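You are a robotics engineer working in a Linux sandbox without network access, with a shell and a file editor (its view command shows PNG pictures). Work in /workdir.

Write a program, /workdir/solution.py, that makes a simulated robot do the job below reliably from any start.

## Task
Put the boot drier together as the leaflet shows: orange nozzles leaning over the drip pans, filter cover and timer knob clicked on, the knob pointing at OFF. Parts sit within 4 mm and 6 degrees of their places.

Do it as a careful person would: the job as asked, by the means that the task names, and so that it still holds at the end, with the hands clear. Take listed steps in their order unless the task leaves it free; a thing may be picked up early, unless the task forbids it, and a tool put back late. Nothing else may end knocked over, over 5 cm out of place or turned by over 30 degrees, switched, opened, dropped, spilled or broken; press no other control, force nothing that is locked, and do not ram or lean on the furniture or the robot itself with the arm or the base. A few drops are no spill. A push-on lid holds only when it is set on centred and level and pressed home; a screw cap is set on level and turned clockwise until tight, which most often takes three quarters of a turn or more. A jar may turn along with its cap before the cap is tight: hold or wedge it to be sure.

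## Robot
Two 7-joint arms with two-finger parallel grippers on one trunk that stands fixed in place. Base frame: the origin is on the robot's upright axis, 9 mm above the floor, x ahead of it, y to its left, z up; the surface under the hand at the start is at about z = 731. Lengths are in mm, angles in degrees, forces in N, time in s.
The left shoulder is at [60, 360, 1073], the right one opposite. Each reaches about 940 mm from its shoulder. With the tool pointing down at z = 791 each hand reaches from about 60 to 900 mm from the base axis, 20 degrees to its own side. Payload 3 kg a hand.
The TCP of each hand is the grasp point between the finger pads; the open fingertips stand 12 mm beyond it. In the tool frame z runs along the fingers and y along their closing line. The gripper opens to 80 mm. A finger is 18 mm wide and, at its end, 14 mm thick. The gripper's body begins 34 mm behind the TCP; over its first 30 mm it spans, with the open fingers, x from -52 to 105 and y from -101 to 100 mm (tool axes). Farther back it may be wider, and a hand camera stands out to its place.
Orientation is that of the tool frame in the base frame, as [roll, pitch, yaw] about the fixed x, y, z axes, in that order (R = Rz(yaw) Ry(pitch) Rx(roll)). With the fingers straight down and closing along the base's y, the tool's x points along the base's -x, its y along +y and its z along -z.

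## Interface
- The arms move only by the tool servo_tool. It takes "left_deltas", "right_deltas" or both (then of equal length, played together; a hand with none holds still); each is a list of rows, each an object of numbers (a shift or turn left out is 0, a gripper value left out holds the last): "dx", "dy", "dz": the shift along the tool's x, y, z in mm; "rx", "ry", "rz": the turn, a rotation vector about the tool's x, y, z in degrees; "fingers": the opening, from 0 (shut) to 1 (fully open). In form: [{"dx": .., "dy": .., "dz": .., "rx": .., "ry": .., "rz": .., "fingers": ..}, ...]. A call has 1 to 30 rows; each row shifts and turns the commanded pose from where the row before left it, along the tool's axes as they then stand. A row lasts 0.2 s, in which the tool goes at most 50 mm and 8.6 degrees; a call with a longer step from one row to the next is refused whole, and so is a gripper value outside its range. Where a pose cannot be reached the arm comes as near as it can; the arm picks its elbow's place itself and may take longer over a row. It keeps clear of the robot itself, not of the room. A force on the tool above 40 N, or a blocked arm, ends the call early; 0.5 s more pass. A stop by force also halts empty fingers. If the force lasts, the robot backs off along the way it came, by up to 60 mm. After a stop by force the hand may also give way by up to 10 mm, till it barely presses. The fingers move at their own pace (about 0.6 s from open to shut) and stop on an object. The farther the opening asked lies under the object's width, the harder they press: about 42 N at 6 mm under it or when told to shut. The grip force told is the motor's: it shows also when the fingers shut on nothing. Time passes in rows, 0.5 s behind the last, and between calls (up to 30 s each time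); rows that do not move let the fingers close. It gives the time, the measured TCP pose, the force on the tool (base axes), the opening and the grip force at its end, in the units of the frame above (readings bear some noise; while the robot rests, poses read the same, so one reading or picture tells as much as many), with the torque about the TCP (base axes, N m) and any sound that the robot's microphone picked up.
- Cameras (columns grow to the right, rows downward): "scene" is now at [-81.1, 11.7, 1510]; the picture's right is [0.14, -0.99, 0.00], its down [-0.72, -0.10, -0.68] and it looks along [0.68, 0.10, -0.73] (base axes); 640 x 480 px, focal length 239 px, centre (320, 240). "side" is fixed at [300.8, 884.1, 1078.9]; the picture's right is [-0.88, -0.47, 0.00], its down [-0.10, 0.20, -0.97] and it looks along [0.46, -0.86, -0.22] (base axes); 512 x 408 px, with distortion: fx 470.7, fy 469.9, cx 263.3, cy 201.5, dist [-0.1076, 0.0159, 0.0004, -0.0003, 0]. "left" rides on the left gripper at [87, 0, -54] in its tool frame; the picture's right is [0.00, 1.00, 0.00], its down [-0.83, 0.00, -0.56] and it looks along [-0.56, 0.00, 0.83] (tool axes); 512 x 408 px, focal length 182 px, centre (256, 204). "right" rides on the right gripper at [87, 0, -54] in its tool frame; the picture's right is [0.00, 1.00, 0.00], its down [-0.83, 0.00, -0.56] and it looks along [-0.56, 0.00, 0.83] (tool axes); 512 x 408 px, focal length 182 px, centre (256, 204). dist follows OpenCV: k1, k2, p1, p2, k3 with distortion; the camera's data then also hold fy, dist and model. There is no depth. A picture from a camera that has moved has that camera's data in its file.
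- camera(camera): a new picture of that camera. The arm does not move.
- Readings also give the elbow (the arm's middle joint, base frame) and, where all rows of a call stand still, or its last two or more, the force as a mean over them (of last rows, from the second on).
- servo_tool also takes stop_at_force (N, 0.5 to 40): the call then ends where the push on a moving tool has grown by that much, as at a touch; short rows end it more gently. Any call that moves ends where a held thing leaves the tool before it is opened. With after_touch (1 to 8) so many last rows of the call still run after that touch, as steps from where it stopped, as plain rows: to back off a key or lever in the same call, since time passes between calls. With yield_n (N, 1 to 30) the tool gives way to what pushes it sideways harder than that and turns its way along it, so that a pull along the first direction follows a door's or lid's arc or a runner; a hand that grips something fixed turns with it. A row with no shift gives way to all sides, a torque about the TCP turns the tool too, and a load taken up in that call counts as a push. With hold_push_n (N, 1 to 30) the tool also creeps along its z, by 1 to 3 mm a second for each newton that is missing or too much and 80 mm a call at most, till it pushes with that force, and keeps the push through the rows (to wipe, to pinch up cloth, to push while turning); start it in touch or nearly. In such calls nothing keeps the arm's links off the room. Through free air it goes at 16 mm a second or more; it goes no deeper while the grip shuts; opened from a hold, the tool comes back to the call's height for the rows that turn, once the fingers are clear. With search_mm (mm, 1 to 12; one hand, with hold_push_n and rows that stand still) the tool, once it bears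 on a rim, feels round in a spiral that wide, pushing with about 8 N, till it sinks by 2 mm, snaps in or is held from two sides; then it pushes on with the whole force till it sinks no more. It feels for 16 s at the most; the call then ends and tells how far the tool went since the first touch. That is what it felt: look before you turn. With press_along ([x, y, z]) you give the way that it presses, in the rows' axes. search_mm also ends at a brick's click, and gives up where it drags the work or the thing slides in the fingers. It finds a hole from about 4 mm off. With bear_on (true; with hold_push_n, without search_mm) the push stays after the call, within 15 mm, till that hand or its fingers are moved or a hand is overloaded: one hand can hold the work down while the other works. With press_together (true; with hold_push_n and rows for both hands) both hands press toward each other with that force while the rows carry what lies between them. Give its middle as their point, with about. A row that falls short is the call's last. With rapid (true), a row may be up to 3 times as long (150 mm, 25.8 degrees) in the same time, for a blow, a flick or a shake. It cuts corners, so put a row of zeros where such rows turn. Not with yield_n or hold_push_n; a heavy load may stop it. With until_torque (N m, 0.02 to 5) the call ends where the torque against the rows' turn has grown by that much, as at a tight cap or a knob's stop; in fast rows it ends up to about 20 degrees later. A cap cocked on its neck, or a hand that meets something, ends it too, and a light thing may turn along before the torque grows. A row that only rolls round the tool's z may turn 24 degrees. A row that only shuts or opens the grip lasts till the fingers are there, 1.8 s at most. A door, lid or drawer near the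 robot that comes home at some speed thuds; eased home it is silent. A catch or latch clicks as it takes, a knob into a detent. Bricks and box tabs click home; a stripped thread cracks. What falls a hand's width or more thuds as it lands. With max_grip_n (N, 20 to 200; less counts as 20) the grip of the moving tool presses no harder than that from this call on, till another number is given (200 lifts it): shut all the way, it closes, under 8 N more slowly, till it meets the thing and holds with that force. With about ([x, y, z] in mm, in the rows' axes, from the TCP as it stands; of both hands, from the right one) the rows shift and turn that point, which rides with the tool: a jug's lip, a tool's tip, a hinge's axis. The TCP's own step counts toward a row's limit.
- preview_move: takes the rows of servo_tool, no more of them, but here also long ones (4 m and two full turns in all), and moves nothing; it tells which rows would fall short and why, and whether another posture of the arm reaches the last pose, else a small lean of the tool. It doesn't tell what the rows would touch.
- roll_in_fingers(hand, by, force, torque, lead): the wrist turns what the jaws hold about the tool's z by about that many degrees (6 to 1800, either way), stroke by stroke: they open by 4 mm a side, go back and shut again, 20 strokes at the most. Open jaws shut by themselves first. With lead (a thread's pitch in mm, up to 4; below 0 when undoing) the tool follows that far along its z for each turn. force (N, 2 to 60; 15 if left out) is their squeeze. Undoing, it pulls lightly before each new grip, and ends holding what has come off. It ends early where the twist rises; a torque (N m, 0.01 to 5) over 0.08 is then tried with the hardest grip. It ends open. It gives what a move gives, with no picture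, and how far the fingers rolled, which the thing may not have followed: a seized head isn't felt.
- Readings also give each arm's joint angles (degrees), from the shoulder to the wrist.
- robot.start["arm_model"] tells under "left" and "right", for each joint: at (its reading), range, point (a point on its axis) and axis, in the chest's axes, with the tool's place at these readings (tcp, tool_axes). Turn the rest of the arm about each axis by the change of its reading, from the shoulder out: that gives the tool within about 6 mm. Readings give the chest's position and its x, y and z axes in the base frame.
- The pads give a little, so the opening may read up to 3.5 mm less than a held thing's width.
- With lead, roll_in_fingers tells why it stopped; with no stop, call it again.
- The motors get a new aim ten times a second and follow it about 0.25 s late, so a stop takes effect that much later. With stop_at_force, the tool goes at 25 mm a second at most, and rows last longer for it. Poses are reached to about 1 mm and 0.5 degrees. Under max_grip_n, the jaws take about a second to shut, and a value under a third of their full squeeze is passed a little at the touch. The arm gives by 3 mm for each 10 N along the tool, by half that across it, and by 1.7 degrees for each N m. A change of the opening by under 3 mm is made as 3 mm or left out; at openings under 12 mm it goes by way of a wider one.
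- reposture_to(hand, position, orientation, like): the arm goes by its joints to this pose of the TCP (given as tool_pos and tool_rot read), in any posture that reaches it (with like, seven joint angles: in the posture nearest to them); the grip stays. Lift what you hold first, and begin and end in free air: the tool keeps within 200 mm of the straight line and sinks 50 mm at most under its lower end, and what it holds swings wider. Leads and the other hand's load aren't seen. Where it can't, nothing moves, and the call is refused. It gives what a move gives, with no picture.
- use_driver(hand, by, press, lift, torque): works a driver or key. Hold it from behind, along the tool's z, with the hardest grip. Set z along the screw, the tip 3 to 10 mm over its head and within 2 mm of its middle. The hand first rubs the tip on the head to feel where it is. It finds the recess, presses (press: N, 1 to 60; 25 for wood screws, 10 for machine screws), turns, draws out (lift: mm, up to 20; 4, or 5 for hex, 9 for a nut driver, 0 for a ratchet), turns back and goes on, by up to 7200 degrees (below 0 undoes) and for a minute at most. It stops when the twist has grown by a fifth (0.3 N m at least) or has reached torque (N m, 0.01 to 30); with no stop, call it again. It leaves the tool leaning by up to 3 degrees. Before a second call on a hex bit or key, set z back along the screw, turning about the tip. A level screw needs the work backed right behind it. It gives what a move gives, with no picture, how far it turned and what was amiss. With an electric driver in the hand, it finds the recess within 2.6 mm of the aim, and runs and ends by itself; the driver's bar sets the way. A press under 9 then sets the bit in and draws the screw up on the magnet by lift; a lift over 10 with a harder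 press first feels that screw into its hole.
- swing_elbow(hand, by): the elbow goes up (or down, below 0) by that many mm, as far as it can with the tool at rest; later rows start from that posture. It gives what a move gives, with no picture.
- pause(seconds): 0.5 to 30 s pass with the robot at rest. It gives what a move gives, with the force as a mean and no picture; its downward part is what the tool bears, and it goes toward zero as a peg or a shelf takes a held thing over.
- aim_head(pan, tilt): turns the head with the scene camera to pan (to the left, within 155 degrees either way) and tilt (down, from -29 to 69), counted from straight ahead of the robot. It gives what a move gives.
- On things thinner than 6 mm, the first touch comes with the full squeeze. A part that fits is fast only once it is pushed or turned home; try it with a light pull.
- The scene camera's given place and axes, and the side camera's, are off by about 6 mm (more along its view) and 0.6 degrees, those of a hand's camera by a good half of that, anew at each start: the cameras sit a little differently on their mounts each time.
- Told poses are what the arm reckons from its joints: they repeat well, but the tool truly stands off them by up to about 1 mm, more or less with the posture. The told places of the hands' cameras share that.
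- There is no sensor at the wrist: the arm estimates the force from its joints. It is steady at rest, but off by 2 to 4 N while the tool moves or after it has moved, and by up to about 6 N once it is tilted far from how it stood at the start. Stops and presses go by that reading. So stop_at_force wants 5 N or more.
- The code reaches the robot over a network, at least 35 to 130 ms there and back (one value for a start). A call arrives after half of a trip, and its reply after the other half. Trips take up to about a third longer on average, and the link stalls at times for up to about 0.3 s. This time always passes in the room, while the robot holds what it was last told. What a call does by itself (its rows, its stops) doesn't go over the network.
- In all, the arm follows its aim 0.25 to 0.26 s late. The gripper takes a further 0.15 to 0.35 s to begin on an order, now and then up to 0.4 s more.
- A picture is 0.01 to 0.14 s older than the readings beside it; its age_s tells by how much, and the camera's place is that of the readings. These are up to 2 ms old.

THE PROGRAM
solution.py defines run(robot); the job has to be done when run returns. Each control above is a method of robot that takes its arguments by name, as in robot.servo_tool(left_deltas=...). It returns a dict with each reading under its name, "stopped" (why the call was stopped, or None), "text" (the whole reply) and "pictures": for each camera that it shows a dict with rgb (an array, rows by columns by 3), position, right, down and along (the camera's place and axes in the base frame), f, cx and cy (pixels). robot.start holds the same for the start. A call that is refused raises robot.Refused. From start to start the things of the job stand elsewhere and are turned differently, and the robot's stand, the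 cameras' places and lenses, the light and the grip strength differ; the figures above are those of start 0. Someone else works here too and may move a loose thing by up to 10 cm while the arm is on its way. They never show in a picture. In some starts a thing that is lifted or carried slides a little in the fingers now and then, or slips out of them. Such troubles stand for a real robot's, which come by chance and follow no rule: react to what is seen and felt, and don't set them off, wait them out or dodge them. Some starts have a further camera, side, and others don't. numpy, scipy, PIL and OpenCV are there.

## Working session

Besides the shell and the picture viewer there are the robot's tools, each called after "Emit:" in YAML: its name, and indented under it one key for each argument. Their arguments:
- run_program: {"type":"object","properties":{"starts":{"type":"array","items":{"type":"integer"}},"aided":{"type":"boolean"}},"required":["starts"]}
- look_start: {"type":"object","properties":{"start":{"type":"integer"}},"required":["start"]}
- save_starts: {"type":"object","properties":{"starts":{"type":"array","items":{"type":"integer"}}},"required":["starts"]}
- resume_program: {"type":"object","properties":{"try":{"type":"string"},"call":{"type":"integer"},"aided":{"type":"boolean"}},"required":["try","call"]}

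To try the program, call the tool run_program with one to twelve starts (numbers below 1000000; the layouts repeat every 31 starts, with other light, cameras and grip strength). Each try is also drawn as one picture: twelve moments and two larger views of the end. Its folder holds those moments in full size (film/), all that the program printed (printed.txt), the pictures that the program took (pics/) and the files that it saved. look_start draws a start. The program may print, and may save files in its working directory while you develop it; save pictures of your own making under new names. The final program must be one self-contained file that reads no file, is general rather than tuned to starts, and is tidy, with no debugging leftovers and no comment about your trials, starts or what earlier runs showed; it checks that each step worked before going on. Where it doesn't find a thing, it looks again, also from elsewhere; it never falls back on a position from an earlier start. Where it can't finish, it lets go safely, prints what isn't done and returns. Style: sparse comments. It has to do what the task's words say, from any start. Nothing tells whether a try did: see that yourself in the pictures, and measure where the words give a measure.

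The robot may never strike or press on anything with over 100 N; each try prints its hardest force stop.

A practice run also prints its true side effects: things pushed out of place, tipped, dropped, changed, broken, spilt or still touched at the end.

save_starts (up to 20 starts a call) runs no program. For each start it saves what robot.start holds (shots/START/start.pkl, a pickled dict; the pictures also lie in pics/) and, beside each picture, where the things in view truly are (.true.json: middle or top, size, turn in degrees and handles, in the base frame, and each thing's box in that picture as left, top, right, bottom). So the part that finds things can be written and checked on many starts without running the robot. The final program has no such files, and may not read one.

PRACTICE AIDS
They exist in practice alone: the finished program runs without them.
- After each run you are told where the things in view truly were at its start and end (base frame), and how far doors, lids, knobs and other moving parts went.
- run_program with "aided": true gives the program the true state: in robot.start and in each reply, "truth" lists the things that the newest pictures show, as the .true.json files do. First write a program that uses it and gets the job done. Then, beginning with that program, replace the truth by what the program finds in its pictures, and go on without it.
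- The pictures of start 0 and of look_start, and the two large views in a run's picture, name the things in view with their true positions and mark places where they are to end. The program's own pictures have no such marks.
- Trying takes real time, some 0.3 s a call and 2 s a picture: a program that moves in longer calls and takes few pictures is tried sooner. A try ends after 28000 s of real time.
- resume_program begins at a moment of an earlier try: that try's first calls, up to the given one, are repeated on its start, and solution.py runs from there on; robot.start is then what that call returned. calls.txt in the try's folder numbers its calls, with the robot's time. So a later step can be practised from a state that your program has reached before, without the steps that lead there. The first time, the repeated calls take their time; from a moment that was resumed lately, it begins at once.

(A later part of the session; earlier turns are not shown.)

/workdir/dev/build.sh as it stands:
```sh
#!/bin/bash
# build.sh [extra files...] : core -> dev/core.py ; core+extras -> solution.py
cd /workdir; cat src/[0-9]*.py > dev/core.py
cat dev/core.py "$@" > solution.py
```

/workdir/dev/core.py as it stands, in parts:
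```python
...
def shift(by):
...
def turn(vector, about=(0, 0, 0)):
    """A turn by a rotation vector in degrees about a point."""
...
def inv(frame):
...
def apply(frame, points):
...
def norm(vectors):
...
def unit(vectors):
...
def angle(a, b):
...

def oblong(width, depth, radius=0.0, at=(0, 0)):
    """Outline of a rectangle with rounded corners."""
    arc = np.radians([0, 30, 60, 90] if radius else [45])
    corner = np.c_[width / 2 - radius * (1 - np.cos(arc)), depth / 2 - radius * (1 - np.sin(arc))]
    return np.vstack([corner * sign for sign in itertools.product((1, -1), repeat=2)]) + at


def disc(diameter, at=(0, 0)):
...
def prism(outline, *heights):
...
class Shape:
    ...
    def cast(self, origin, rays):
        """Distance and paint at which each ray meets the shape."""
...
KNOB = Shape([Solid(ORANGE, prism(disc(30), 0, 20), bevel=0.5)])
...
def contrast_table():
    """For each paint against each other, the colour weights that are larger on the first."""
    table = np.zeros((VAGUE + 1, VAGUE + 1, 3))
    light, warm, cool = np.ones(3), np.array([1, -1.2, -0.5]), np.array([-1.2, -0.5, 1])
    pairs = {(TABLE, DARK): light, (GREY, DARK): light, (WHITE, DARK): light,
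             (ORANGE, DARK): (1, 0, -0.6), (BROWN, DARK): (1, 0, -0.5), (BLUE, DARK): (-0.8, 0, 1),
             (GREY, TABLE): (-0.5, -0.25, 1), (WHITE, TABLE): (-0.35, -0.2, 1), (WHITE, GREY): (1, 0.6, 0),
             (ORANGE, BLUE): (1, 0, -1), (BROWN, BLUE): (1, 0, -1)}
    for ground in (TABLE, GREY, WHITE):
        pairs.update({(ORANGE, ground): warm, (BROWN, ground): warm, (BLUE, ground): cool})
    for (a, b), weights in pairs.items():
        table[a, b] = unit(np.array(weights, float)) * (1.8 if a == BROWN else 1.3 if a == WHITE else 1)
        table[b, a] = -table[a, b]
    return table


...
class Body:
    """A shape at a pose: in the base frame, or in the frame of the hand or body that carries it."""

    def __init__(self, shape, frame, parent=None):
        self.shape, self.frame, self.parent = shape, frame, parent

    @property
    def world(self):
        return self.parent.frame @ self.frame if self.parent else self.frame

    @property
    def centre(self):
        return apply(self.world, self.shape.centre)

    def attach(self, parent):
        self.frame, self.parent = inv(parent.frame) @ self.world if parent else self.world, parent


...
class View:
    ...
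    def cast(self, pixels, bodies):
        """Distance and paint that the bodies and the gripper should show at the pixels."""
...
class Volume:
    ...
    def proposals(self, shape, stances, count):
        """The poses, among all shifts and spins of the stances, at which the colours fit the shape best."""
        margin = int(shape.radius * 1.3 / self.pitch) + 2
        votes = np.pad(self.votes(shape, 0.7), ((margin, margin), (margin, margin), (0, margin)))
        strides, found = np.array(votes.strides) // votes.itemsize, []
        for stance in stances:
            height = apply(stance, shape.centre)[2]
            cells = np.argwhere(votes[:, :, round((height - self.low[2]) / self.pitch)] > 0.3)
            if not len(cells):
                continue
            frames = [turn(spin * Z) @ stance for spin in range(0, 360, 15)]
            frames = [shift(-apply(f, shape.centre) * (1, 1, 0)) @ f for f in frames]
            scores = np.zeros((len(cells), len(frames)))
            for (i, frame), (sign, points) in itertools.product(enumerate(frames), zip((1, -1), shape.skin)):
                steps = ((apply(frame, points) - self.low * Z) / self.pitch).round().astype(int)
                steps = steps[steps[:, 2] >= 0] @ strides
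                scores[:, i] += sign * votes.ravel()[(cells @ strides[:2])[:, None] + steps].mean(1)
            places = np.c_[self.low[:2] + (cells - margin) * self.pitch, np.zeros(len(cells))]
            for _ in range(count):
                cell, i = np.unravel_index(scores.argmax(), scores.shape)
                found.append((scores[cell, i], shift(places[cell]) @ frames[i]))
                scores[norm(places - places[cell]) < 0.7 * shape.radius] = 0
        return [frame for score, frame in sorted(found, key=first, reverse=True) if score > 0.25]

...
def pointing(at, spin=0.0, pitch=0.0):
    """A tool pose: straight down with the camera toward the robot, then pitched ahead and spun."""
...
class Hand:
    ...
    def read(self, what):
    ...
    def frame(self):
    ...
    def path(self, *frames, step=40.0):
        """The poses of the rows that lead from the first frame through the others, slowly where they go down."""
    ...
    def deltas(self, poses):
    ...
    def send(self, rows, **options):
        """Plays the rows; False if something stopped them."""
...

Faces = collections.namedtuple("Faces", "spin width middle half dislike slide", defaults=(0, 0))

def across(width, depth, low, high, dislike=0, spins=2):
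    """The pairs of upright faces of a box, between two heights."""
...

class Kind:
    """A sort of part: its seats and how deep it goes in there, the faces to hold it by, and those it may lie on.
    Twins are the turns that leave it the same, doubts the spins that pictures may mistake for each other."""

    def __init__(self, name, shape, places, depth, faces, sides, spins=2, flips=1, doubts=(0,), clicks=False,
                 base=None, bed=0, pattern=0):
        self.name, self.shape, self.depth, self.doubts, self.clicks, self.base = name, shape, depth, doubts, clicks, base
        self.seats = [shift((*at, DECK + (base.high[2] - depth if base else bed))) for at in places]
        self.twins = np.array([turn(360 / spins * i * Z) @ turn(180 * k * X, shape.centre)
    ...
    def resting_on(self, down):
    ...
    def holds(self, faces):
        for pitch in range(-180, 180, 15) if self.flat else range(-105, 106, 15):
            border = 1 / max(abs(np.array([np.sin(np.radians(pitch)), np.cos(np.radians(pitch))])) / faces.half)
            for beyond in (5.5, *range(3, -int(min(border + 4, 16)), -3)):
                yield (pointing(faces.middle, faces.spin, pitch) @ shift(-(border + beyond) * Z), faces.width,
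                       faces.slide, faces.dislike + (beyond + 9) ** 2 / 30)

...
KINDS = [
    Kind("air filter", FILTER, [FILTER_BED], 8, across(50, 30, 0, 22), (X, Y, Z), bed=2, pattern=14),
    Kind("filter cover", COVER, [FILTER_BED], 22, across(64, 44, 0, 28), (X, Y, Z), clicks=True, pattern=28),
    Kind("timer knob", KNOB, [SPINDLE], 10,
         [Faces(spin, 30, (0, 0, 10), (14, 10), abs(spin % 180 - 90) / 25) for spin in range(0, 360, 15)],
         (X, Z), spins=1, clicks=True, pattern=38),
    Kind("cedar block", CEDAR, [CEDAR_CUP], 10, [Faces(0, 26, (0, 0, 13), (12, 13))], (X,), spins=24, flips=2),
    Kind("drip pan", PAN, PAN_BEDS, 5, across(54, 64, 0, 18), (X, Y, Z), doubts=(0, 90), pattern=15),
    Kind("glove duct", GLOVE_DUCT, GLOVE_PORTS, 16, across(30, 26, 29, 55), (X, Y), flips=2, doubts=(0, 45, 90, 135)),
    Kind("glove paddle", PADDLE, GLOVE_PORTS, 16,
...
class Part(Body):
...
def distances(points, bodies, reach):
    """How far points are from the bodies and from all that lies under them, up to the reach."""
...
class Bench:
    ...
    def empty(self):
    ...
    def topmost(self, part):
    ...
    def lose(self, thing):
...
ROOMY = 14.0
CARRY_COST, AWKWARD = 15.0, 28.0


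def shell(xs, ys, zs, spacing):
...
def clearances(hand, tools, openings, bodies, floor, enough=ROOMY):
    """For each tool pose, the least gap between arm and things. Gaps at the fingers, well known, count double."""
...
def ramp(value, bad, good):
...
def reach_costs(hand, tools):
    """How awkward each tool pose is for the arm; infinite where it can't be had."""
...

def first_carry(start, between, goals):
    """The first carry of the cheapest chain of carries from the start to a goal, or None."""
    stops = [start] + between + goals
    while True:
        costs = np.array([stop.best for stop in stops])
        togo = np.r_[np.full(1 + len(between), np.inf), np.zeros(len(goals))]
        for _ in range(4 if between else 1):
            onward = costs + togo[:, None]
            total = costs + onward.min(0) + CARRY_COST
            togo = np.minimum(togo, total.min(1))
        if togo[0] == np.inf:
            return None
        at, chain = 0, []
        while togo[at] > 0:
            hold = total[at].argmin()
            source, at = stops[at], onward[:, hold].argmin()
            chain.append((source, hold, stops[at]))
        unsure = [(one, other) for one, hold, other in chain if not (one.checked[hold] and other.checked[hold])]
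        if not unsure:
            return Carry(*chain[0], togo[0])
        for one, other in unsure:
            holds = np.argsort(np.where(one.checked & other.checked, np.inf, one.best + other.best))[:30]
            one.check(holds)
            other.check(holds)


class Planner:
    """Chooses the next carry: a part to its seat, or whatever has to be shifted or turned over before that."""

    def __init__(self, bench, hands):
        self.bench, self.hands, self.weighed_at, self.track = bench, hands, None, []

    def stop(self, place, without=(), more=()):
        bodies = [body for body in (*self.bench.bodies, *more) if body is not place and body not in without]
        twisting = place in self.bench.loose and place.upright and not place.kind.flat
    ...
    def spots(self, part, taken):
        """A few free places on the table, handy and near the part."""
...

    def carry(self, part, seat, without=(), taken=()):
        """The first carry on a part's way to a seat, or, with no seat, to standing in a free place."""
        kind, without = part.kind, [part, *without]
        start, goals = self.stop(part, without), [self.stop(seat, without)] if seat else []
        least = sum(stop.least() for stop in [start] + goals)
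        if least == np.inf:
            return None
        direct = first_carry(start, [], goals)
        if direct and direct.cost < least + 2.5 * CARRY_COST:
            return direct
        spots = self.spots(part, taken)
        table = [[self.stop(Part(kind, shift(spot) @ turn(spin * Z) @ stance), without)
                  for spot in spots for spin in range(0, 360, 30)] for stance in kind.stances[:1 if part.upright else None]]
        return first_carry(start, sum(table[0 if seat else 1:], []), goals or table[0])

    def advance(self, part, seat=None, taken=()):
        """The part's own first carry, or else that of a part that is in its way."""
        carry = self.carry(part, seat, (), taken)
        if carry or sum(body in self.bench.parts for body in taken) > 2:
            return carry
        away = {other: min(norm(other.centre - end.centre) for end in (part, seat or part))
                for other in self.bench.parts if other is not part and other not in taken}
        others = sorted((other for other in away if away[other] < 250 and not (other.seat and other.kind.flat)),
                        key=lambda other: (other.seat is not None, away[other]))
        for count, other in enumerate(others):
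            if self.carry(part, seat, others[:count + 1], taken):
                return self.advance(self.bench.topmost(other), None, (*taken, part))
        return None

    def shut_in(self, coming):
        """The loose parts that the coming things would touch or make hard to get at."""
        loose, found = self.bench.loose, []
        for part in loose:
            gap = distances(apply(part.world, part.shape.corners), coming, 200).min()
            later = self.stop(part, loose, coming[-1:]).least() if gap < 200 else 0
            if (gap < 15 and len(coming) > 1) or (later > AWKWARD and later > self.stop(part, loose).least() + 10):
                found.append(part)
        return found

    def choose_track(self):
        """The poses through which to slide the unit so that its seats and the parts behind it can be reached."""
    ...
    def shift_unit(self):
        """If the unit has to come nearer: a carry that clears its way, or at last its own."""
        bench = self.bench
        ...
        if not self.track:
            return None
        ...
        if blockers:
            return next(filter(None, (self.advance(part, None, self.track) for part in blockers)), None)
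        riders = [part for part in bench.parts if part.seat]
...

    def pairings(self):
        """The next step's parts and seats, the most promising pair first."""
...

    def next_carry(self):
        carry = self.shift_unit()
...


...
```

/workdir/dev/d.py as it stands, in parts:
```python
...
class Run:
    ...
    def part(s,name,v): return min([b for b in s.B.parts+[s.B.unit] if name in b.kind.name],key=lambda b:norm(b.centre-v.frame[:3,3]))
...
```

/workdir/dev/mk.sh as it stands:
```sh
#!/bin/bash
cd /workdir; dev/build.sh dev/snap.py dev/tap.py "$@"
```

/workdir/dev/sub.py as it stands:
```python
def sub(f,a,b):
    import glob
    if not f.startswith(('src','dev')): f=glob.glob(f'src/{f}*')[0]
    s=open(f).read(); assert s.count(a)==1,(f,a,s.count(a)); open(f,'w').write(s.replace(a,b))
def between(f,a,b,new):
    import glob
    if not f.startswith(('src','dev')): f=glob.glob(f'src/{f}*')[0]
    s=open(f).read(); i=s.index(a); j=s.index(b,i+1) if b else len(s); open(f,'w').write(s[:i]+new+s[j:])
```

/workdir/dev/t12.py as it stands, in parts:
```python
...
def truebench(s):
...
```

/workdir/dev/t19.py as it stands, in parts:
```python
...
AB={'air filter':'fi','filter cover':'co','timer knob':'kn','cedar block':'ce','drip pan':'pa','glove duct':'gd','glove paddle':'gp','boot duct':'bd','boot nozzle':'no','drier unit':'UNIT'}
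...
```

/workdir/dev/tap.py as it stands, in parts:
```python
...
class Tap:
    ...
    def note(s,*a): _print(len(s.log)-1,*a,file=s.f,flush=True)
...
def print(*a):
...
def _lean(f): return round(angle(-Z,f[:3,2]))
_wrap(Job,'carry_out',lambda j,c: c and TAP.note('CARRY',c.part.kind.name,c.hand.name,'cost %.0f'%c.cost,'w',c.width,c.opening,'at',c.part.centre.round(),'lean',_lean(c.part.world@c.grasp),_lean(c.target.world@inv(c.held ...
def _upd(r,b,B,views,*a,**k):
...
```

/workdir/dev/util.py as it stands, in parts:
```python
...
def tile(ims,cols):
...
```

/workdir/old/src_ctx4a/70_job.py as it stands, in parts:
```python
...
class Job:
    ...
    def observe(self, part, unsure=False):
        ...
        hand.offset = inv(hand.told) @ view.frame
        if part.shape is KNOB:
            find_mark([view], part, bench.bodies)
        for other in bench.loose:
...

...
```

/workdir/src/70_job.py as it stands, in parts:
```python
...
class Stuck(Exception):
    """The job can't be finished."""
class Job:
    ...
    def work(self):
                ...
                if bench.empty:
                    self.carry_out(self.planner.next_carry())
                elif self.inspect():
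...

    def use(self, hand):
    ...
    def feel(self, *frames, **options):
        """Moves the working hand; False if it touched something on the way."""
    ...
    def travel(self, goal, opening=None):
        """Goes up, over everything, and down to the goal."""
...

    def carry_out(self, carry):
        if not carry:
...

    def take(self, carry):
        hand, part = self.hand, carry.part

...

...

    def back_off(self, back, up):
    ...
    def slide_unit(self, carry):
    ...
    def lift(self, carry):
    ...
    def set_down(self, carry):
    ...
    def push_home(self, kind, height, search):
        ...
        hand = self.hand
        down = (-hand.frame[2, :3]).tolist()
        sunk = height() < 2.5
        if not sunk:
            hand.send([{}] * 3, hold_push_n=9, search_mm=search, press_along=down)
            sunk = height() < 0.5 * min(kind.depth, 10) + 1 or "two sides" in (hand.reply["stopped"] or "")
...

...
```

```bash
cd /workdir && export OMP_NUM_THREADS=1; PYTHONPATH=dev python - <<'E'
from sub import *
sub('45','pattern=14','pattern=22'); sub('45','pattern=38','pattern=45'); sub('45','pattern=28','pattern=38'); sub('45','pattern=15','pattern=18')
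sub('30','(-0.35, -0.2, 1)','(-0.45, -0.3, 1)')
E
dev/mk.sh; cat > dev/t27.py <<'E'
from t19 import *
def case(ki,si,n):
    rng=np.random.default_rng([ki,si,n]); k=KINDS[ki]; s=rng.choice([1,2,3,4,6,9,10,11,13,15,16,20,21,22,23,24,26,29,30]); B,hands=truebench(s)
    for seat in B.seats:
        p=[p for p in B.loose if p.kind is seat.kind][0]
        if seat.kind is k and (len([x for x in B.empty if x.kind is k])==1 or rng.random()<.5): break
        p.parent=B.unit; p.frame=seat.frame; p.seat=seat
    a,b=p.centre,seat.centre; others=[x for x in B.bodies if x is not p]
    while True:
        at=a+(b-a)*rng.random()+rng.normal(size=3)*50; at[2]=B.height; p.frame=shift(at)@turn(rng.uniform(0,360)*Z)@k.stances[si]
        gap=distances(apply(p.frame,p.shape.edges[::3,0]),others,200).min()
        if gap>1 and at[0]>330: return B,hands,p,seat,gap
if __name__=='__main__':
  for ki in map(int,sys.argv[2:]):
    k=KINDS[ki]
    for si in range(1,len(k.stances)):
        out=[]
        for n in range(int(sys.argv[1])):
            B,hands,p,seat,gap=case(ki,si,n); P=Planner(B,hands); P.weighed_at=B.unit.centre; line=''; c0=None
            for _ in range(9):
                c=P.next_carry()
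                if not c: line+='STUCK%d'%gap; break
                c0=c0 or c.part is p and c.cost
                if c.target in B.seats: c.part.parent=B.unit; c.part.frame=c.target.frame; c.part.seat=c.target
                else: c.part.parent=c.part.seat=None; c.part.frame=c.target.world
                line+='.' if c.part is p else 'U' if c.part is B.unit else 'o'
                if p.seat: break
            else: line+='LOOP'
            out.append(line+('%d'%c0 if c0 and p.seat else ''))
        print(AB[k.name],si,*out,flush=True)
E
time (python dev/t27.py 6 0 2 4 6 > /tmp/a.txt & python dev/t27.py 6 1 3 5 7 8 > /tmp/b.txt; wait); cat /tmp/a.txt /tmp/b.txt
```

```text
fi 1 ..64 STUCK4 ..63 ..67 ..65 ..66
fi 2 STUCK48 STUCK11 STUCK30 STUCK6 STUCK3 STUCK40
fi 3 ...145 ...138 ...118 ...116 ...131 ..110
kn 1 STUCK9 STUCK1 STUCK8 STUCK14 STUCK42 STUCK45
kn 2 STUCK9 STUCK11 STUCK33 STUCK27 STUCK54 STUCK30
pa 1 ...96 o...94 o..76 ..58 o..58 o..76
pa 2 ...91 ..o.90 ...90 ...91 ...90 ...91
pa 3 oo...121 ....143 ....153 o...126 o....132 ...119
gp 1 ..77 ..80 oSTUCK35 o...94 STUCK5 o...94
gp 2 o.26 .29 ..44 oSTUCK9 STUCK37 .38
gp 3 .o.46 ..49 o.o.53 oSTUCK17 o..56 ooSTUCK10
co 1 ..49 ..57 .35 ..59 ..75 ..65
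co 2 .50 ..65 ..66 ..60 ..60 STUCK6
co 3 STUCK3 ...88 ..85 ...102 ...86 ...99
ce 1 STUCK32 STUCK5 STUCK4 ..68 ..60 STUCK80
gd 1 oSTUCK35 .37 ...67 ..45 oo..45 o..56
gd 2 .o.55 STUCK18 oSTUCK27 STUCK4 ...68 oSTUCK31
bd 1 oSTUCK13 oooooooooLOOP ..43 ..50 ..49 .37
bd 2 o...59 oSTUCK124 .o.64 o..44 ...62 ...61
no 1 ..75 ..72 o...92 STUCK13 o...92 .45
no 2 ...96 oooooooooLOOP ...92 STUCK12 ...92 o.o..97
no 3 .36 ..48 ooSTUCK5 o..68 ..57 ..46
no 4 oSTUCK24 oSTUCK34 STUCK45 STUCK39 oSTUCK5 oSTUCK14
real	3m12.652s
user	6m5.604s
sys	0m0.378s
```

```bash
cd /workdir && export OMP_NUM_THREADS=1; PYTHONPATH=dev python - <<'E'
from sub import *
sub('45','''Faces = collections.namedtuple("Faces", "spin width middle half dislike slide", defaults=(0, 0))''','''Faces = collections.namedtuple("Faces", "spin width middle half dislike slide tip", defaults=(0, 0, 0))''')
sub('45','''class Kind:''','''def ends(width, depth, height):
    """The top and bottom of a box."""
    return [Faces(spin, height, (0, 0, height / 2), (width / 2, depth / 2), 3, tip=90) for spin in (0, 180)]


def all_faces(width, depth, height):
    return across(width, depth, 0, height) + ends(width, depth, height)


class Kind:''')
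sub('45','''                yield (pointing(faces.middle, faces.spin, pitch) @ shift(-(border + beyond) * Z), faces.width,
                       faces.slide, faces.dislike + (beyond + 9) ** 2 / 30)''','''                grasp = turn(faces.tip * X, faces.middle) @ pointing(faces.middle, faces.spin, pitch)
                yield grasp @ shift(-(border + beyond) * Z), faces.width, faces.slide, faces.dislike + (beyond + 9) ** 2 / 30''')
sub('45','across(50, 30, 0, 22)','all_faces(50, 30, 22)'); sub('45','across(64, 44, 0, 28)','all_faces(64, 44, 28)'); sub('45','across(54, 64, 0, 18)','all_faces(54, 64, 18)')
sub('45','for spin in range(0, 360, 15)],\n','for spin in range(0, 360, 15)]\n         + ends(24, 24, 20),')
sub('45','ends(24, 24, 20),         (X, Z)','ends(24, 24, 20), (X, Z)')
sub('45','[Faces(0, 26, (0, 0, 13), (12, 13))], (X,), spins=24, flips=2)','[Faces(0, 26, (0, 0, 13), (12, 13))] + ends(21, 21, 26)[:1], (X,),\n         spins=24, flips=2)')
sub('45','across(30, 26, 29, 55), (X, Y), flips=2, doubts','across(30, 26, 29, 55) + ends(30, 26, 55)[:1], (X, Y), flips=2,\n         doubts')
sub('35','''    if part.shape is KNOB:
        find_mark''','''    if part.shape is KNOB and part.world[2, 2] > 0.9:
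        find_mark''')
sub('60','''def first_carry(''','''Drag = collections.namedtuple("Drag", "part hand tool by")


def first_carry(''')
between('65','''    def carry(self, part''','''    def shut_in''','''    def carry(self, part, seat, without=(), taken=()):
        """The first carry on a part's way to a seat, or, with no seat, to standing in a free place.
        A part that can't be stood up is turned as far as it can be, and left to tip over by itself."""
        kind, without = part.kind, [part, *without]
        start = self.stop(part, without)
        goals = [self.stop(seat, without)] if seat and (part.upright or part.shape is not KNOB) else []
        least = sum(stop.least() for stop in [start] + goals)
        if least == np.inf:
            return None
        carry = first_carry(start, [], goals)
        if carry and carry.cost < least + 2.5 * CARRY_COST:
            return carry
        places = [shift(spot) @ turn(spin * Z) for spot in self.spots(part, taken) for spin in range(0, 360, 30)]

        def table(*stances):
            return [self.stop(Part(kind, place @ stance), without) for place in places for stance in stances]

        standing, lying = table(kind.stances[0]), [] if part.upright else table(*kind.stances[1:])
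        carry = first_carry(start, lying + standing * bool(goals), goals or standing)
        down = -max(part.world @ kind.twins, key=lambda frame: frame[2, 2])[2, :3]
        for tilt in range(15, int(angle(down, -Z)) - 50, 15):
            stance = kind.resting_on(apply(turn(tilt * unit(np.cross(-Z, down) + 0.1 * X * (down[2] > 0.99))), -Z))
            carry = carry or first_carry(start, lying, table(shift(8 * Z) @ stance))
        return carry

    def drag(self, part):
        """A way to draw a hemmed-in part into the open, with the fingertips on its top."""
        bench = self.bench
        others = [body for body in bench.bodies if body is not part]
        above = part.centre + 100 * Z
        top = above - Z * min(part.shape.cast(apply(inv(part.world), above), -part.world[2:3, :3])[0][0], 100)
        points = apply(part.world, part.shape.edges[::3, 0])
        ways = []
        for by in prism(disc(80), 0):
            gaps = [distances(points + share * by, others, 60).min() for share in np.linspace(0, 1, 6)]
            if min(gaps) > min(gaps[0], 3) - 1:
                ways.append((gaps[-1] - norm(bench.ground[0] - (top + by)[:2]).min() - norm(top + by - MIDDLE) / 5, by))
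        by, options = max(ways, key=first, default=(0, None))[1], []
        tools = np.array([pointing(top + 12 * Z, spin, pitch) for spin in range(0, 360, 10) for pitch in range(-30, 31, 15)])
        for hand in self.hands if ways else []:
            costs = sum(reach_costs(hand, some) + ramp(clearances(hand, some, 0, others, bench.height), 2, ROOMY)
                        for some in (tools, shift(by / 2) @ tools, shift(by) @ tools))
            options += [(cost, Drag(part, hand, tool, by)) for cost, tool in zip(costs, tools) if cost < np.inf]
        return min(options, key=first, default=(0, None))[1]

    def make_room(self, part, seat, taken, movable):
        """The first carry of a neighbour that is in a part's way."""
        away = {other: min(norm(other.centre - end.centre) for end in (part, seat or part))
                for other in movable if other is not part and other not in taken}
        others = sorted((other for other in away if away[other] < 250), key=lambda other: (bool(other.seat), away[other]))
        for count in range(len(others)):
            if self.carry(part, seat, others[:count + 1], taken):
                return any_of(self.advance(self.bench.topmost(other), None, (*taken, part)) for other in others[count::-1])
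        return None

    def advance(self, part, seat=None, taken=()):
        """The part's own first carry, or else that of a loose part that is in its way."""
        nested = sum(body in self.bench.parts for body in taken) > 1
        return self.carry(part, seat, (), taken) or (None if nested else self.make_room(part, seat, taken, self.bench.loose))

    def dig_out(self, part, seat=None):
        """For a part that can't be got at: draws it out, or takes seated parts off again."""
        self.buried = part
        fallen = part.kind.flat or not part.upright
        patient = sum(kind is part.kind for kind, _ in self.bench.losses[-4:]) < 4
        drag = self.drag(part) if fallen and not self.carry(part, None) else None
        movable = [other for other in self.bench.parts if not (other.seat and other.kind.flat)]
        return (patient and drag) or self.make_room(part, seat, (), movable) or drag

''')
between('65','''    def next_carry(self)''',None,'''    def next_move(self):
        bench = self.bench
        if self.buried in bench.loose and self.buried.kind is not bench.empty[0].kind:
            move = self.advance(self.buried) or self.dig_out(self.buried)
        else:
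            move = self.shift_unit()
        if not move:
            pairs = self.pairings()
            move = any_of(plan(*pair) for plan in (self.carry, self.advance, self.dig_out) for pair in pairs)
        if isinstance(move, Carry) and move.target in bench.seats:
            move = any_of(self.advance(part) for part in self.shut_in([move.target]) if part is not move.part) or move
        if move and move.part is self.buried:
            self.buried = None
        return move


''')
sub('65','''        self.bench, self.hands, self.weighed_at, self.track = bench, hands, None, []
''','''        self.bench, self.hands = bench, hands
        self.weighed_at, self.track, self.buried = None, [], None
''')
sub('65','''return next(filter(None, (self.advance(part, None, self.track) for part in blockers)), None)''','''return any_of(self.advance(part, None, self.track) for part in blockers)''')
sub('65','Chooses the next carry: a part','Chooses the next move: a part')
sub('10','''def oblong(''','''def any_of(options):
    return next(filter(None, options), None)


def oblong(''')
sub('60','''CARRY_COST, AWKWARD = 15.0, 28.0
''','''CARRY_COST, AWKWARD = 15.0, 28.0
MIDDLE = np.array([550, 0, 750])
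''')
sub('70','self.planner.next_carry()','self.planner.next_move()')
between('70','''    def carry_out(self''','''    def take(self''','''    def carry_out(self, move):
        if not move:
            raise Stuck(f"no way to bring the {self.bench.empty[0].kind.name} to its place")
        self.use(move.hand)
        if isinstance(move, Drag):
            self.drag(move)
        elif move.part is self.bench.unit:
            self.take(move)
            self.slide_unit(move)
        else:
            self.take(move)
            self.lift(move)
            self.set_down(move)

    def drag(self, move):
        hand = self.hand
        self.travel(shift(40 * Z) @ move.tool, 0)
        if not self.feel(shift(-8 * Z) @ move.tool, step=4, stop_at_force=6):
            rows = hand.deltas(hand.path(hand.frame, shift(move.by) @ hand.frame, step=3))
            hand.send(rows, hold_push_n=6, press_along=hand.downward)
        self.bench.lose(move.part)
        self.back_off(0, 40)

''')
sub('70','''        down = (-hand.frame[2, :3]).tolist()
''','')
s=open('src/70_job.py').read().replace('press_along=down)','press_along=hand.downward)'); open('src/70_job.py','w').write(s)
sub('40','''    @property
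    def clicked(self):''','''    @property
    def downward(self):
        return (-self.frame[2, :3]).tolist()

    @property
    def clicked(self):''')
sub('dev/tap.py',"lambda j,c: c and TAP.note('CARRY'","lambda j,c: TAP.note('DRAG',c.part.kind.name,c.part.centre.round(),c.by.round()) if isinstance(c,Drag) else c and TAP.note('CARRY'")
sub('dev/t19.py','P.next_carry()','P.next_move()')
sub('dev/t27.py','''c=P.next_carry()
                if not c: line+='STUCK%d'%gap; break
''','''t0=time.time(); c=P.next_move(); line+='T'*int((time.time()-t0)/20)
                if not c: line+='STUCK%d'%gap; break
                if isinstance(c,Drag): c.part.frame=shift(c.by)@c.part.frame; B.losses.append((k,c.part.centre)); line+='d'; continue
''')
sub('dev/t27.py','''                if p.seat: break
''','''                if p.seat: break
                if apply(p.world,p.shape.corners)[:,2].min()>B.height+5:
                    line+='(%d)'%angle(p.world[:3,2],Z); st=max(k.stances,key=lambda s:-abs(s[2,2]-p.world[2,2])); p.frame=shift(np.r_[p.centre[:2],B.height])@st
''')
E
dev/mk.sh; time (python dev/t27.py 6 0 2 4 6 > /tmp/a.txt & python dev/t27.py 6 1 3 5 7 8 > /tmp/b.txt; wait); cat /tmp/a.txt /tmp/b.txt
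```

```text
fi 1 ..64 ..68 ..63 ..67 ..65 ..66
fi 2 ..98 ...122 ...108 ...128 ...118 ...109
fi 3 ...145 ...138 ...118 ...116 ...131 ..110
kn 1 o..(14).94 do..(14).60 ..(14).63 ..(14).60 ..(14).62 ..(14).70
kn 2 ..(90).(14).77 ..(90).(14).105 ..(90).(14).75 ..(90).(14).84 ..(90).(14).72 ..(90).(14).71
pa 1 ...96 o...94 o..76 ..58 o..58 o..76
pa 2 ...91 ..88 ...90 ...91 ...90 ...91
pa 3 oo...121 ....143 ....153 o...126 o....132 ...119
gp 1 ..77 ..80 oSTUCK35 o...94 STUCK5 o...94
gp 2 o.26 .29 ..44 od.44 STUCK37 .38
gp 3 .o.46 ..49 o.o.53 od..53 o..56 ood..55
co 1 ..49 ..57 .35 ..59 ..65 ..64
co 2 .50 ..65 ..66 ..60 ..60 ..67
co 3 d...91 ...88 ..85 ...102 ...86 ...99
ce 1 ..(14).57 d.(14).48 .(14).39 ..68 ..60 .(14).44
gd 1 oSTUCK35 .37 ...67 ..45 oo..45 o..56
gd 2 .o.55 STUCK18 ..o.81 o...99 ...68 o...79
bd 1 oSTUCK13 ooo.oo.71 ..43 ..50 ..49 .37
bd 2 o...59 odddSTUCK124 .o.64 o..44 ...62 ...61
no 1 ..75 ..72 o...92 STUCK13 o...92 .45
no 2 ...96 oooooooooLOOP ...92 STUCK12 ...92 d...95
no 3 .36 ..48 ooSTUCK5 o..68 ..57 ..46
no 4 oddddddddLOOP odd.(29).47 dd.(29).48 ddddddd..(29)LOOP odSTUCK5 oSTUCK14
real	3m45.715s
user	7m24.682s
sys	0m0.513s
```

```bash
cd /workdir && export OMP_NUM_THREADS=1; cat > dev/t28.py <<'E'
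from t27 import *
ims=[]
def plan(B,p,spots=()):
    im=np.zeros((400,330,3),np.uint8); P=lambda c:np.c_[(c[:,0]-250)/2.5,230-c[:,1]/2.5].astype(np.int32)
    for b in B.bodies: cv2.polylines(im,[cv2.convexHull(P(apply(b.world,b.shape.corners)))],True,(0,0,255) if b is p else (150,150,150) if b.shape.high[2]<30 else (255,255,255))
    for s in spots: cv2.circle(im,tuple(P(s[None])[0]),3,(0,255,0),-1)
    return im
for a in sys.argv[1:]:
    B,hands,p,seat,gap=case(*map(int,a.split(','))); P=Planner(B,hands); P.weighed_at=B.unit.centre
    L=[q for q in B.loose]; c=lambda x:x and (round(x.cost) if hasattr(x,'cost') else x.by)
    print(a,p.centre.round(),'least',P.stop(p).least(),P.stop(p,L).least(),P.stop(p,B.parts).least(),'seat',P.stop(seat,[p]).least(),'carry',c(P.carry(p,seat)),c(P.carry(p,None)),c(P.carry(p,seat,L)),c(P.carry(p,seat,B.parts)),'drag',c(P.drag(p)))
    ims.append(plan(B,p,P.spots(p,())))
cv2.imwrite('pics/k.png',tile(ims,4))
E
python dev/t28.py 6,1,2 6,2,4 5,1,0 7,2,1 8,1,3 8,2,1 8,4,0 8,4,3
```

```text
6,1,2 [852. 180. 762.] least inf inf inf seat 1.8297145876618943 carry None None None None drag None
6,2,4 [880. -40. 774.] least inf inf inf seat 0.28349651093296635 carry None None None None drag None
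5,1,0 [813. -38. 760.] least inf inf inf seat 0.33337695731192046 carry None None None None drag None
7,2,1 [940. 326. 769.] least inf inf inf seat 2.804692618636623 carry None None None None drag [-39.13  -8.32   0.  ]
8,1,3 [824. -59. 764.] least inf inf inf seat 1.967355716627043 carry None None None None drag None
8,2,1 [798.  44. 761.] least inf inf 23.83476218980593 seat 1.967355716627043 carry None None None 101 drag None
8,4,0 [643. 286. 760.] least inf inf inf seat 2.0040623168934224 carry None None None None drag [-20.    34.64   0.  ]
8,4,3 [695. -84. 758.] least inf inf inf seat 2.055037353423191 carry None None None None drag [-36.54 -16.27   0.  ]
```

View /workdir/pics/k.png

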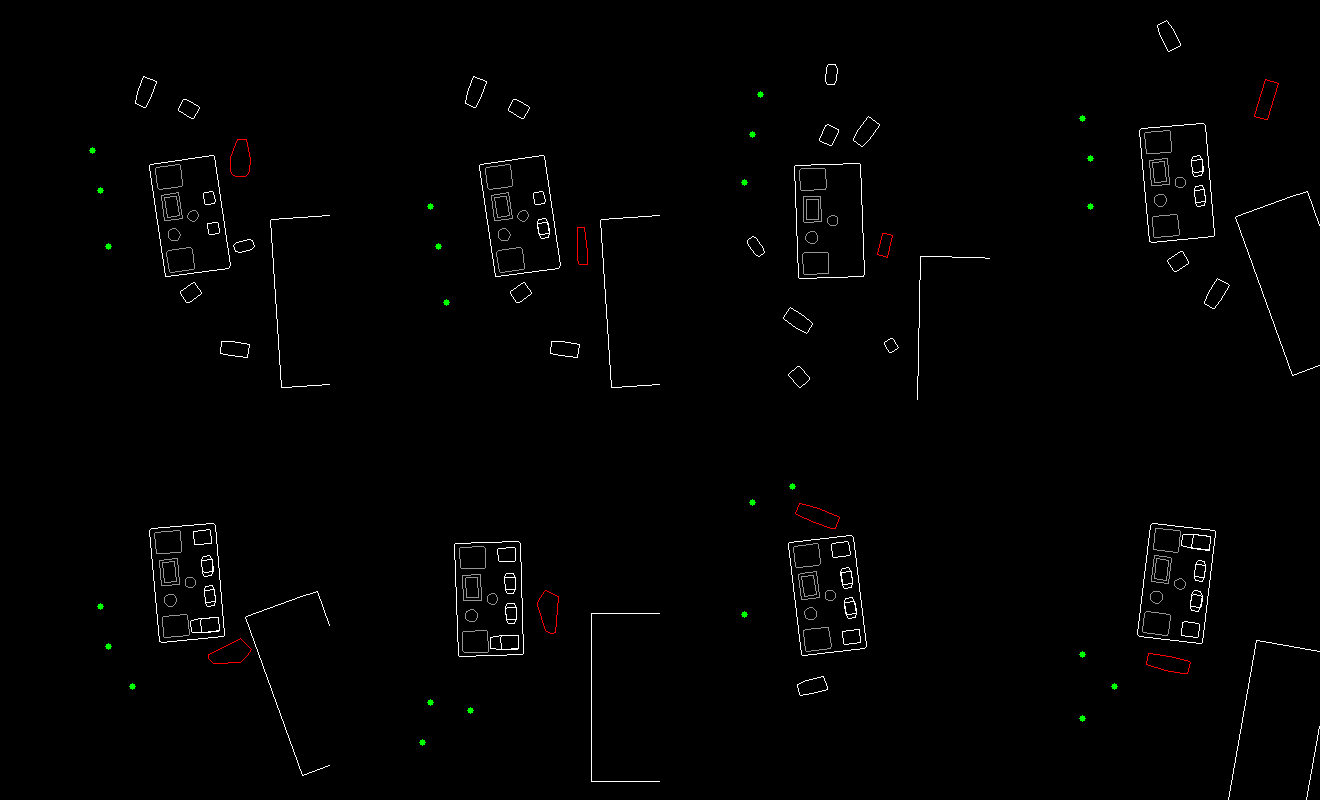

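```bash
cd /workdir && export OMP_NUM_THREADS=1; PYTHONPATH=dev python - <<'E'
from sub import *
between('65','''    def drag(self, part)''','''    def shut_in''','''    def drag(self, part, without=()):
        """A way to draw a hemmed-in part into the open, with the fingertips on its top."""
        bench, centre = self.bench, part.centre
        others = [body for body in bench.bodies if body is not part and body not in without]
        points = apply(part.world, part.shape.edges[::3, 0])
        ways = []
        for by in np.vstack([prism(disc(length * part.shape.radius), 0) for length in (1.3, 2.6)]):
            gaps = [distances(points + share * by, others, 40).min() for share in np.linspace(0, 1, 7)]
            if min(gaps) > min(gaps[0], 3) - 1:
                room = gaps[-1] + distances((centre + by + 50 * Z)[None], others, 130)[0] / 2
                ways.append((room - norm(bench.ground[0] - (centre + by)[:2]).min() - norm(centre + by - MIDDLE) / 3, by))
        ways = sorted(ways, key=first, reverse=True)[:16:3]
        depth = part.shape.cast(apply(inv(part.world), centre + 100 * Z), -part.world[2:3, :3])[0][0]
        tip = shift(centre + (101 - min(depth, 100)) * Z)
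        leans = np.vstack([(0, 0, 0)] + [prism(disc(2 * lean)[::2], 0) for lean in (12, 24, 36)])
        tools = np.array([tip @ turn(lean) @ pointing(12 * Z, spin) for lean in leans for spin in range(0, 360, 15)])
        options = []
        for (merit, by), hand in itertools.product(ways, self.hands):
            costs = reach_costs(hand, tools) + reach_costs(hand, shift(by) @ tools) - merit
            for share in (0, 1, 0.5):
                able = costs < np.inf
                if able.any():
                    costs[able] += ramp(clearances(hand, shift(share * by) @ tools[able], 0, others, bench.height), 2, ROOMY)
            if costs.min() < np.inf:
                options.append((costs.min(), Drag(part, hand, tools[costs.argmin()], by)))
        return min(options, key=first, default=(0, None))[1]

    def make_room(self, part, seat, taken, movable, plan):
        """The first carry of a neighbour without which the plan finds a move for a part."""
        away = {other: min(norm(other.centre - end.centre) for end in (part, seat or part))
                for other in movable if other is not part and other not in taken}
        others = sorted((other for other in away if away[other] < 250), key=lambda other: (bool(other.seat), away[other]))
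        if not plan(others):
            return None
        count = next(count for count in range(len(others) + 1) if plan(others[:count + 1]))
        return any_of(self.advance(self.bench.topmost(other), None, (*taken, part)) for other in others[count::-1])

    def advance(self, part, seat=None, taken=()):
        """The part's own first carry, or else that of a loose part that is in its way."""
        carry = self.carry(part, seat, (), taken)
        if carry or sum(body in self.bench.parts for body in taken) > 1:
            return carry
        return self.make_room(part, seat, taken, self.bench.loose, lambda gone: self.carry(part, seat, gone, taken))

    def dig_out(self, part, seat=None):
        """For a part that can't be got at: draws it out, or takes seated parts off again."""
        def plan(gone=()):
            return self.carry(part, seat, gone) or (fallen and self.drag(part, gone))

        self.buried = part
        fallen = (part.kind.flat or not part.upright) and not self.carry(part, None)
        movable = [other for other in self.bench.parts if not (other.seat and other.kind.flat)]
        return plan() or self.make_room(part, seat, (), movable, plan)

''')
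sub('65','''        if move and move.part is self.buried:
            self.buried = None
''','''        if isinstance(move, Carry) and move.part is buried:
            self.digging_at = None
''')
sub('65','''        if self.buried in bench.loose and self.buried.kind is not bench.empty[0].kind:
            move = self.advance(self.buried) or self.dig_out(self.buried)
''','''        buried = self.buried and any_of(part for part in bench.loose if part.kind is self.buried.kind
                                        and norm(part.centre - self.buried.centre) < 110)
        if buried and buried.kind is not bench.empty[0].kind:
            move = self.advance(buried) or self.dig_out(buried)
''')
sub('65','self.digging_at = None','self.buried = None')
sub('dev/t27.py','range(9):','range(22):')
E
dev/mk.sh; time (python dev/t27.py 8 6 5 7 > /tmp/a.txt & python dev/t27.py 8 8 > /tmp/b.txt; wait); cat /tmp/a.txt /tmp/b.txt
```

```text
gp 1 ..77 ..80 odddddddddddddddddddddLOOP o...94 STUCK5 o...94 o..104 ..82
gp 2 o.26 .29 ..44 od.47 STUCK37 .38 ooooooooooooooooooooooLOOP o..44
gp 3 .o.46 ..49 ododddddddddddddddddddLOOP odo..53 o..56 ood..54 ..45 .41
gd 1 odd..76 .37 ...67 ..45 oo..45 o..56 ..54 oo..76
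gd 2 .o.55 STUCK18 ..o.81 dd...98 ...68 o...79 ..o.69 od...80
bd 1 ooooooooooooooooooooooLOOP d.58 ..43 ..50 ..49 .37 ooodddddddddddddddddddLOOP ..57
bd 2 o...59 odddddddddddddddddddddLOOP .o.64 o..44 ...62 ...61 .o.92 ..54
no 1 ..75 ..72 o...92 d..81 o...92 .45 o.57 od...93
no 2 ...96 ddddddddddddddddddddddLOOP ...92 ododddddd.oo..87 ...92 d...92 d...94 o...96
no 3 .36 ..48 ooSTUCK5 o..68 ..57 ..46 od..72 ..53
no 4 odddd.(29).43 od.(29).50 dd.(29).47 d..(29).74 odod.o.(29).82 odddddddddddddddddddddLOOP .(29).36 odddddddddddddddddddddLOOP
real	4m59.776s
user	8m54.884s
sys	0m1.067s
```

```bash
cd /workdir && ls && ls src dev && wc -l src/*.py && cat dev/mk.sh dev/build.sh
```

```text
dev
old
pics
runs
shots
solution.py
src
start0
dev:
adj.pkl
base0.py
build.sh
calib.py
calls.py
cols.npy
core.py
d.py
ev.py
ex.sh
fingers.pkl
iso.py
joints.npy
lay.py
mk.sh
mont.py
par.json
pv.py
replay.py
shapefit.py
show1.py
snap.py
sub.py
t1.py
t10.py
t11.py
t12.py
t13.py
t14.py
t15.py
t16.py
t17.py
t18.py
t19.py
t2.py
t20.py
t21.py
t22.py
t23.py
t24.py
t25.py
t26.py
t27.py
t28.py
t3.py
t4.py
t5.py
t6.py
t7.py
t8.py
t9.py
tab.py
tap.py
util.py
x_drop.py
x_flip.py
x_seat.py
x_survey.py

src:
10_geometry.py
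20_shapes.py
30_fit.py
35_seek.py
40_arm.py
45_kinds.py
50_bench.py
60_plan.py
65_planner.py
70_job.py
  193 src/10_geometry.py
   66 src/20_shapes.py
  268 src/30_fit.py
  170 src/35_seek.py
  118 src/40_arm.py
   91 src/45_kinds.py
  240 src/50_bench.py
  170 src/60_plan.py
  175 src/65_planner.py
  311 src/70_job.py
 1802 total
#!/bin/bash
cd /workdir; dev/build.sh dev/snap.py dev/tap.py "$@"
#!/bin/bash
# build.sh [extra files...] : core -> dev/core.py ; core+extras -> solution.py
cd /workdir; cat src/[0-9]*.py > dev/core.py
cat dev/core.py "$@" > solution.py
```

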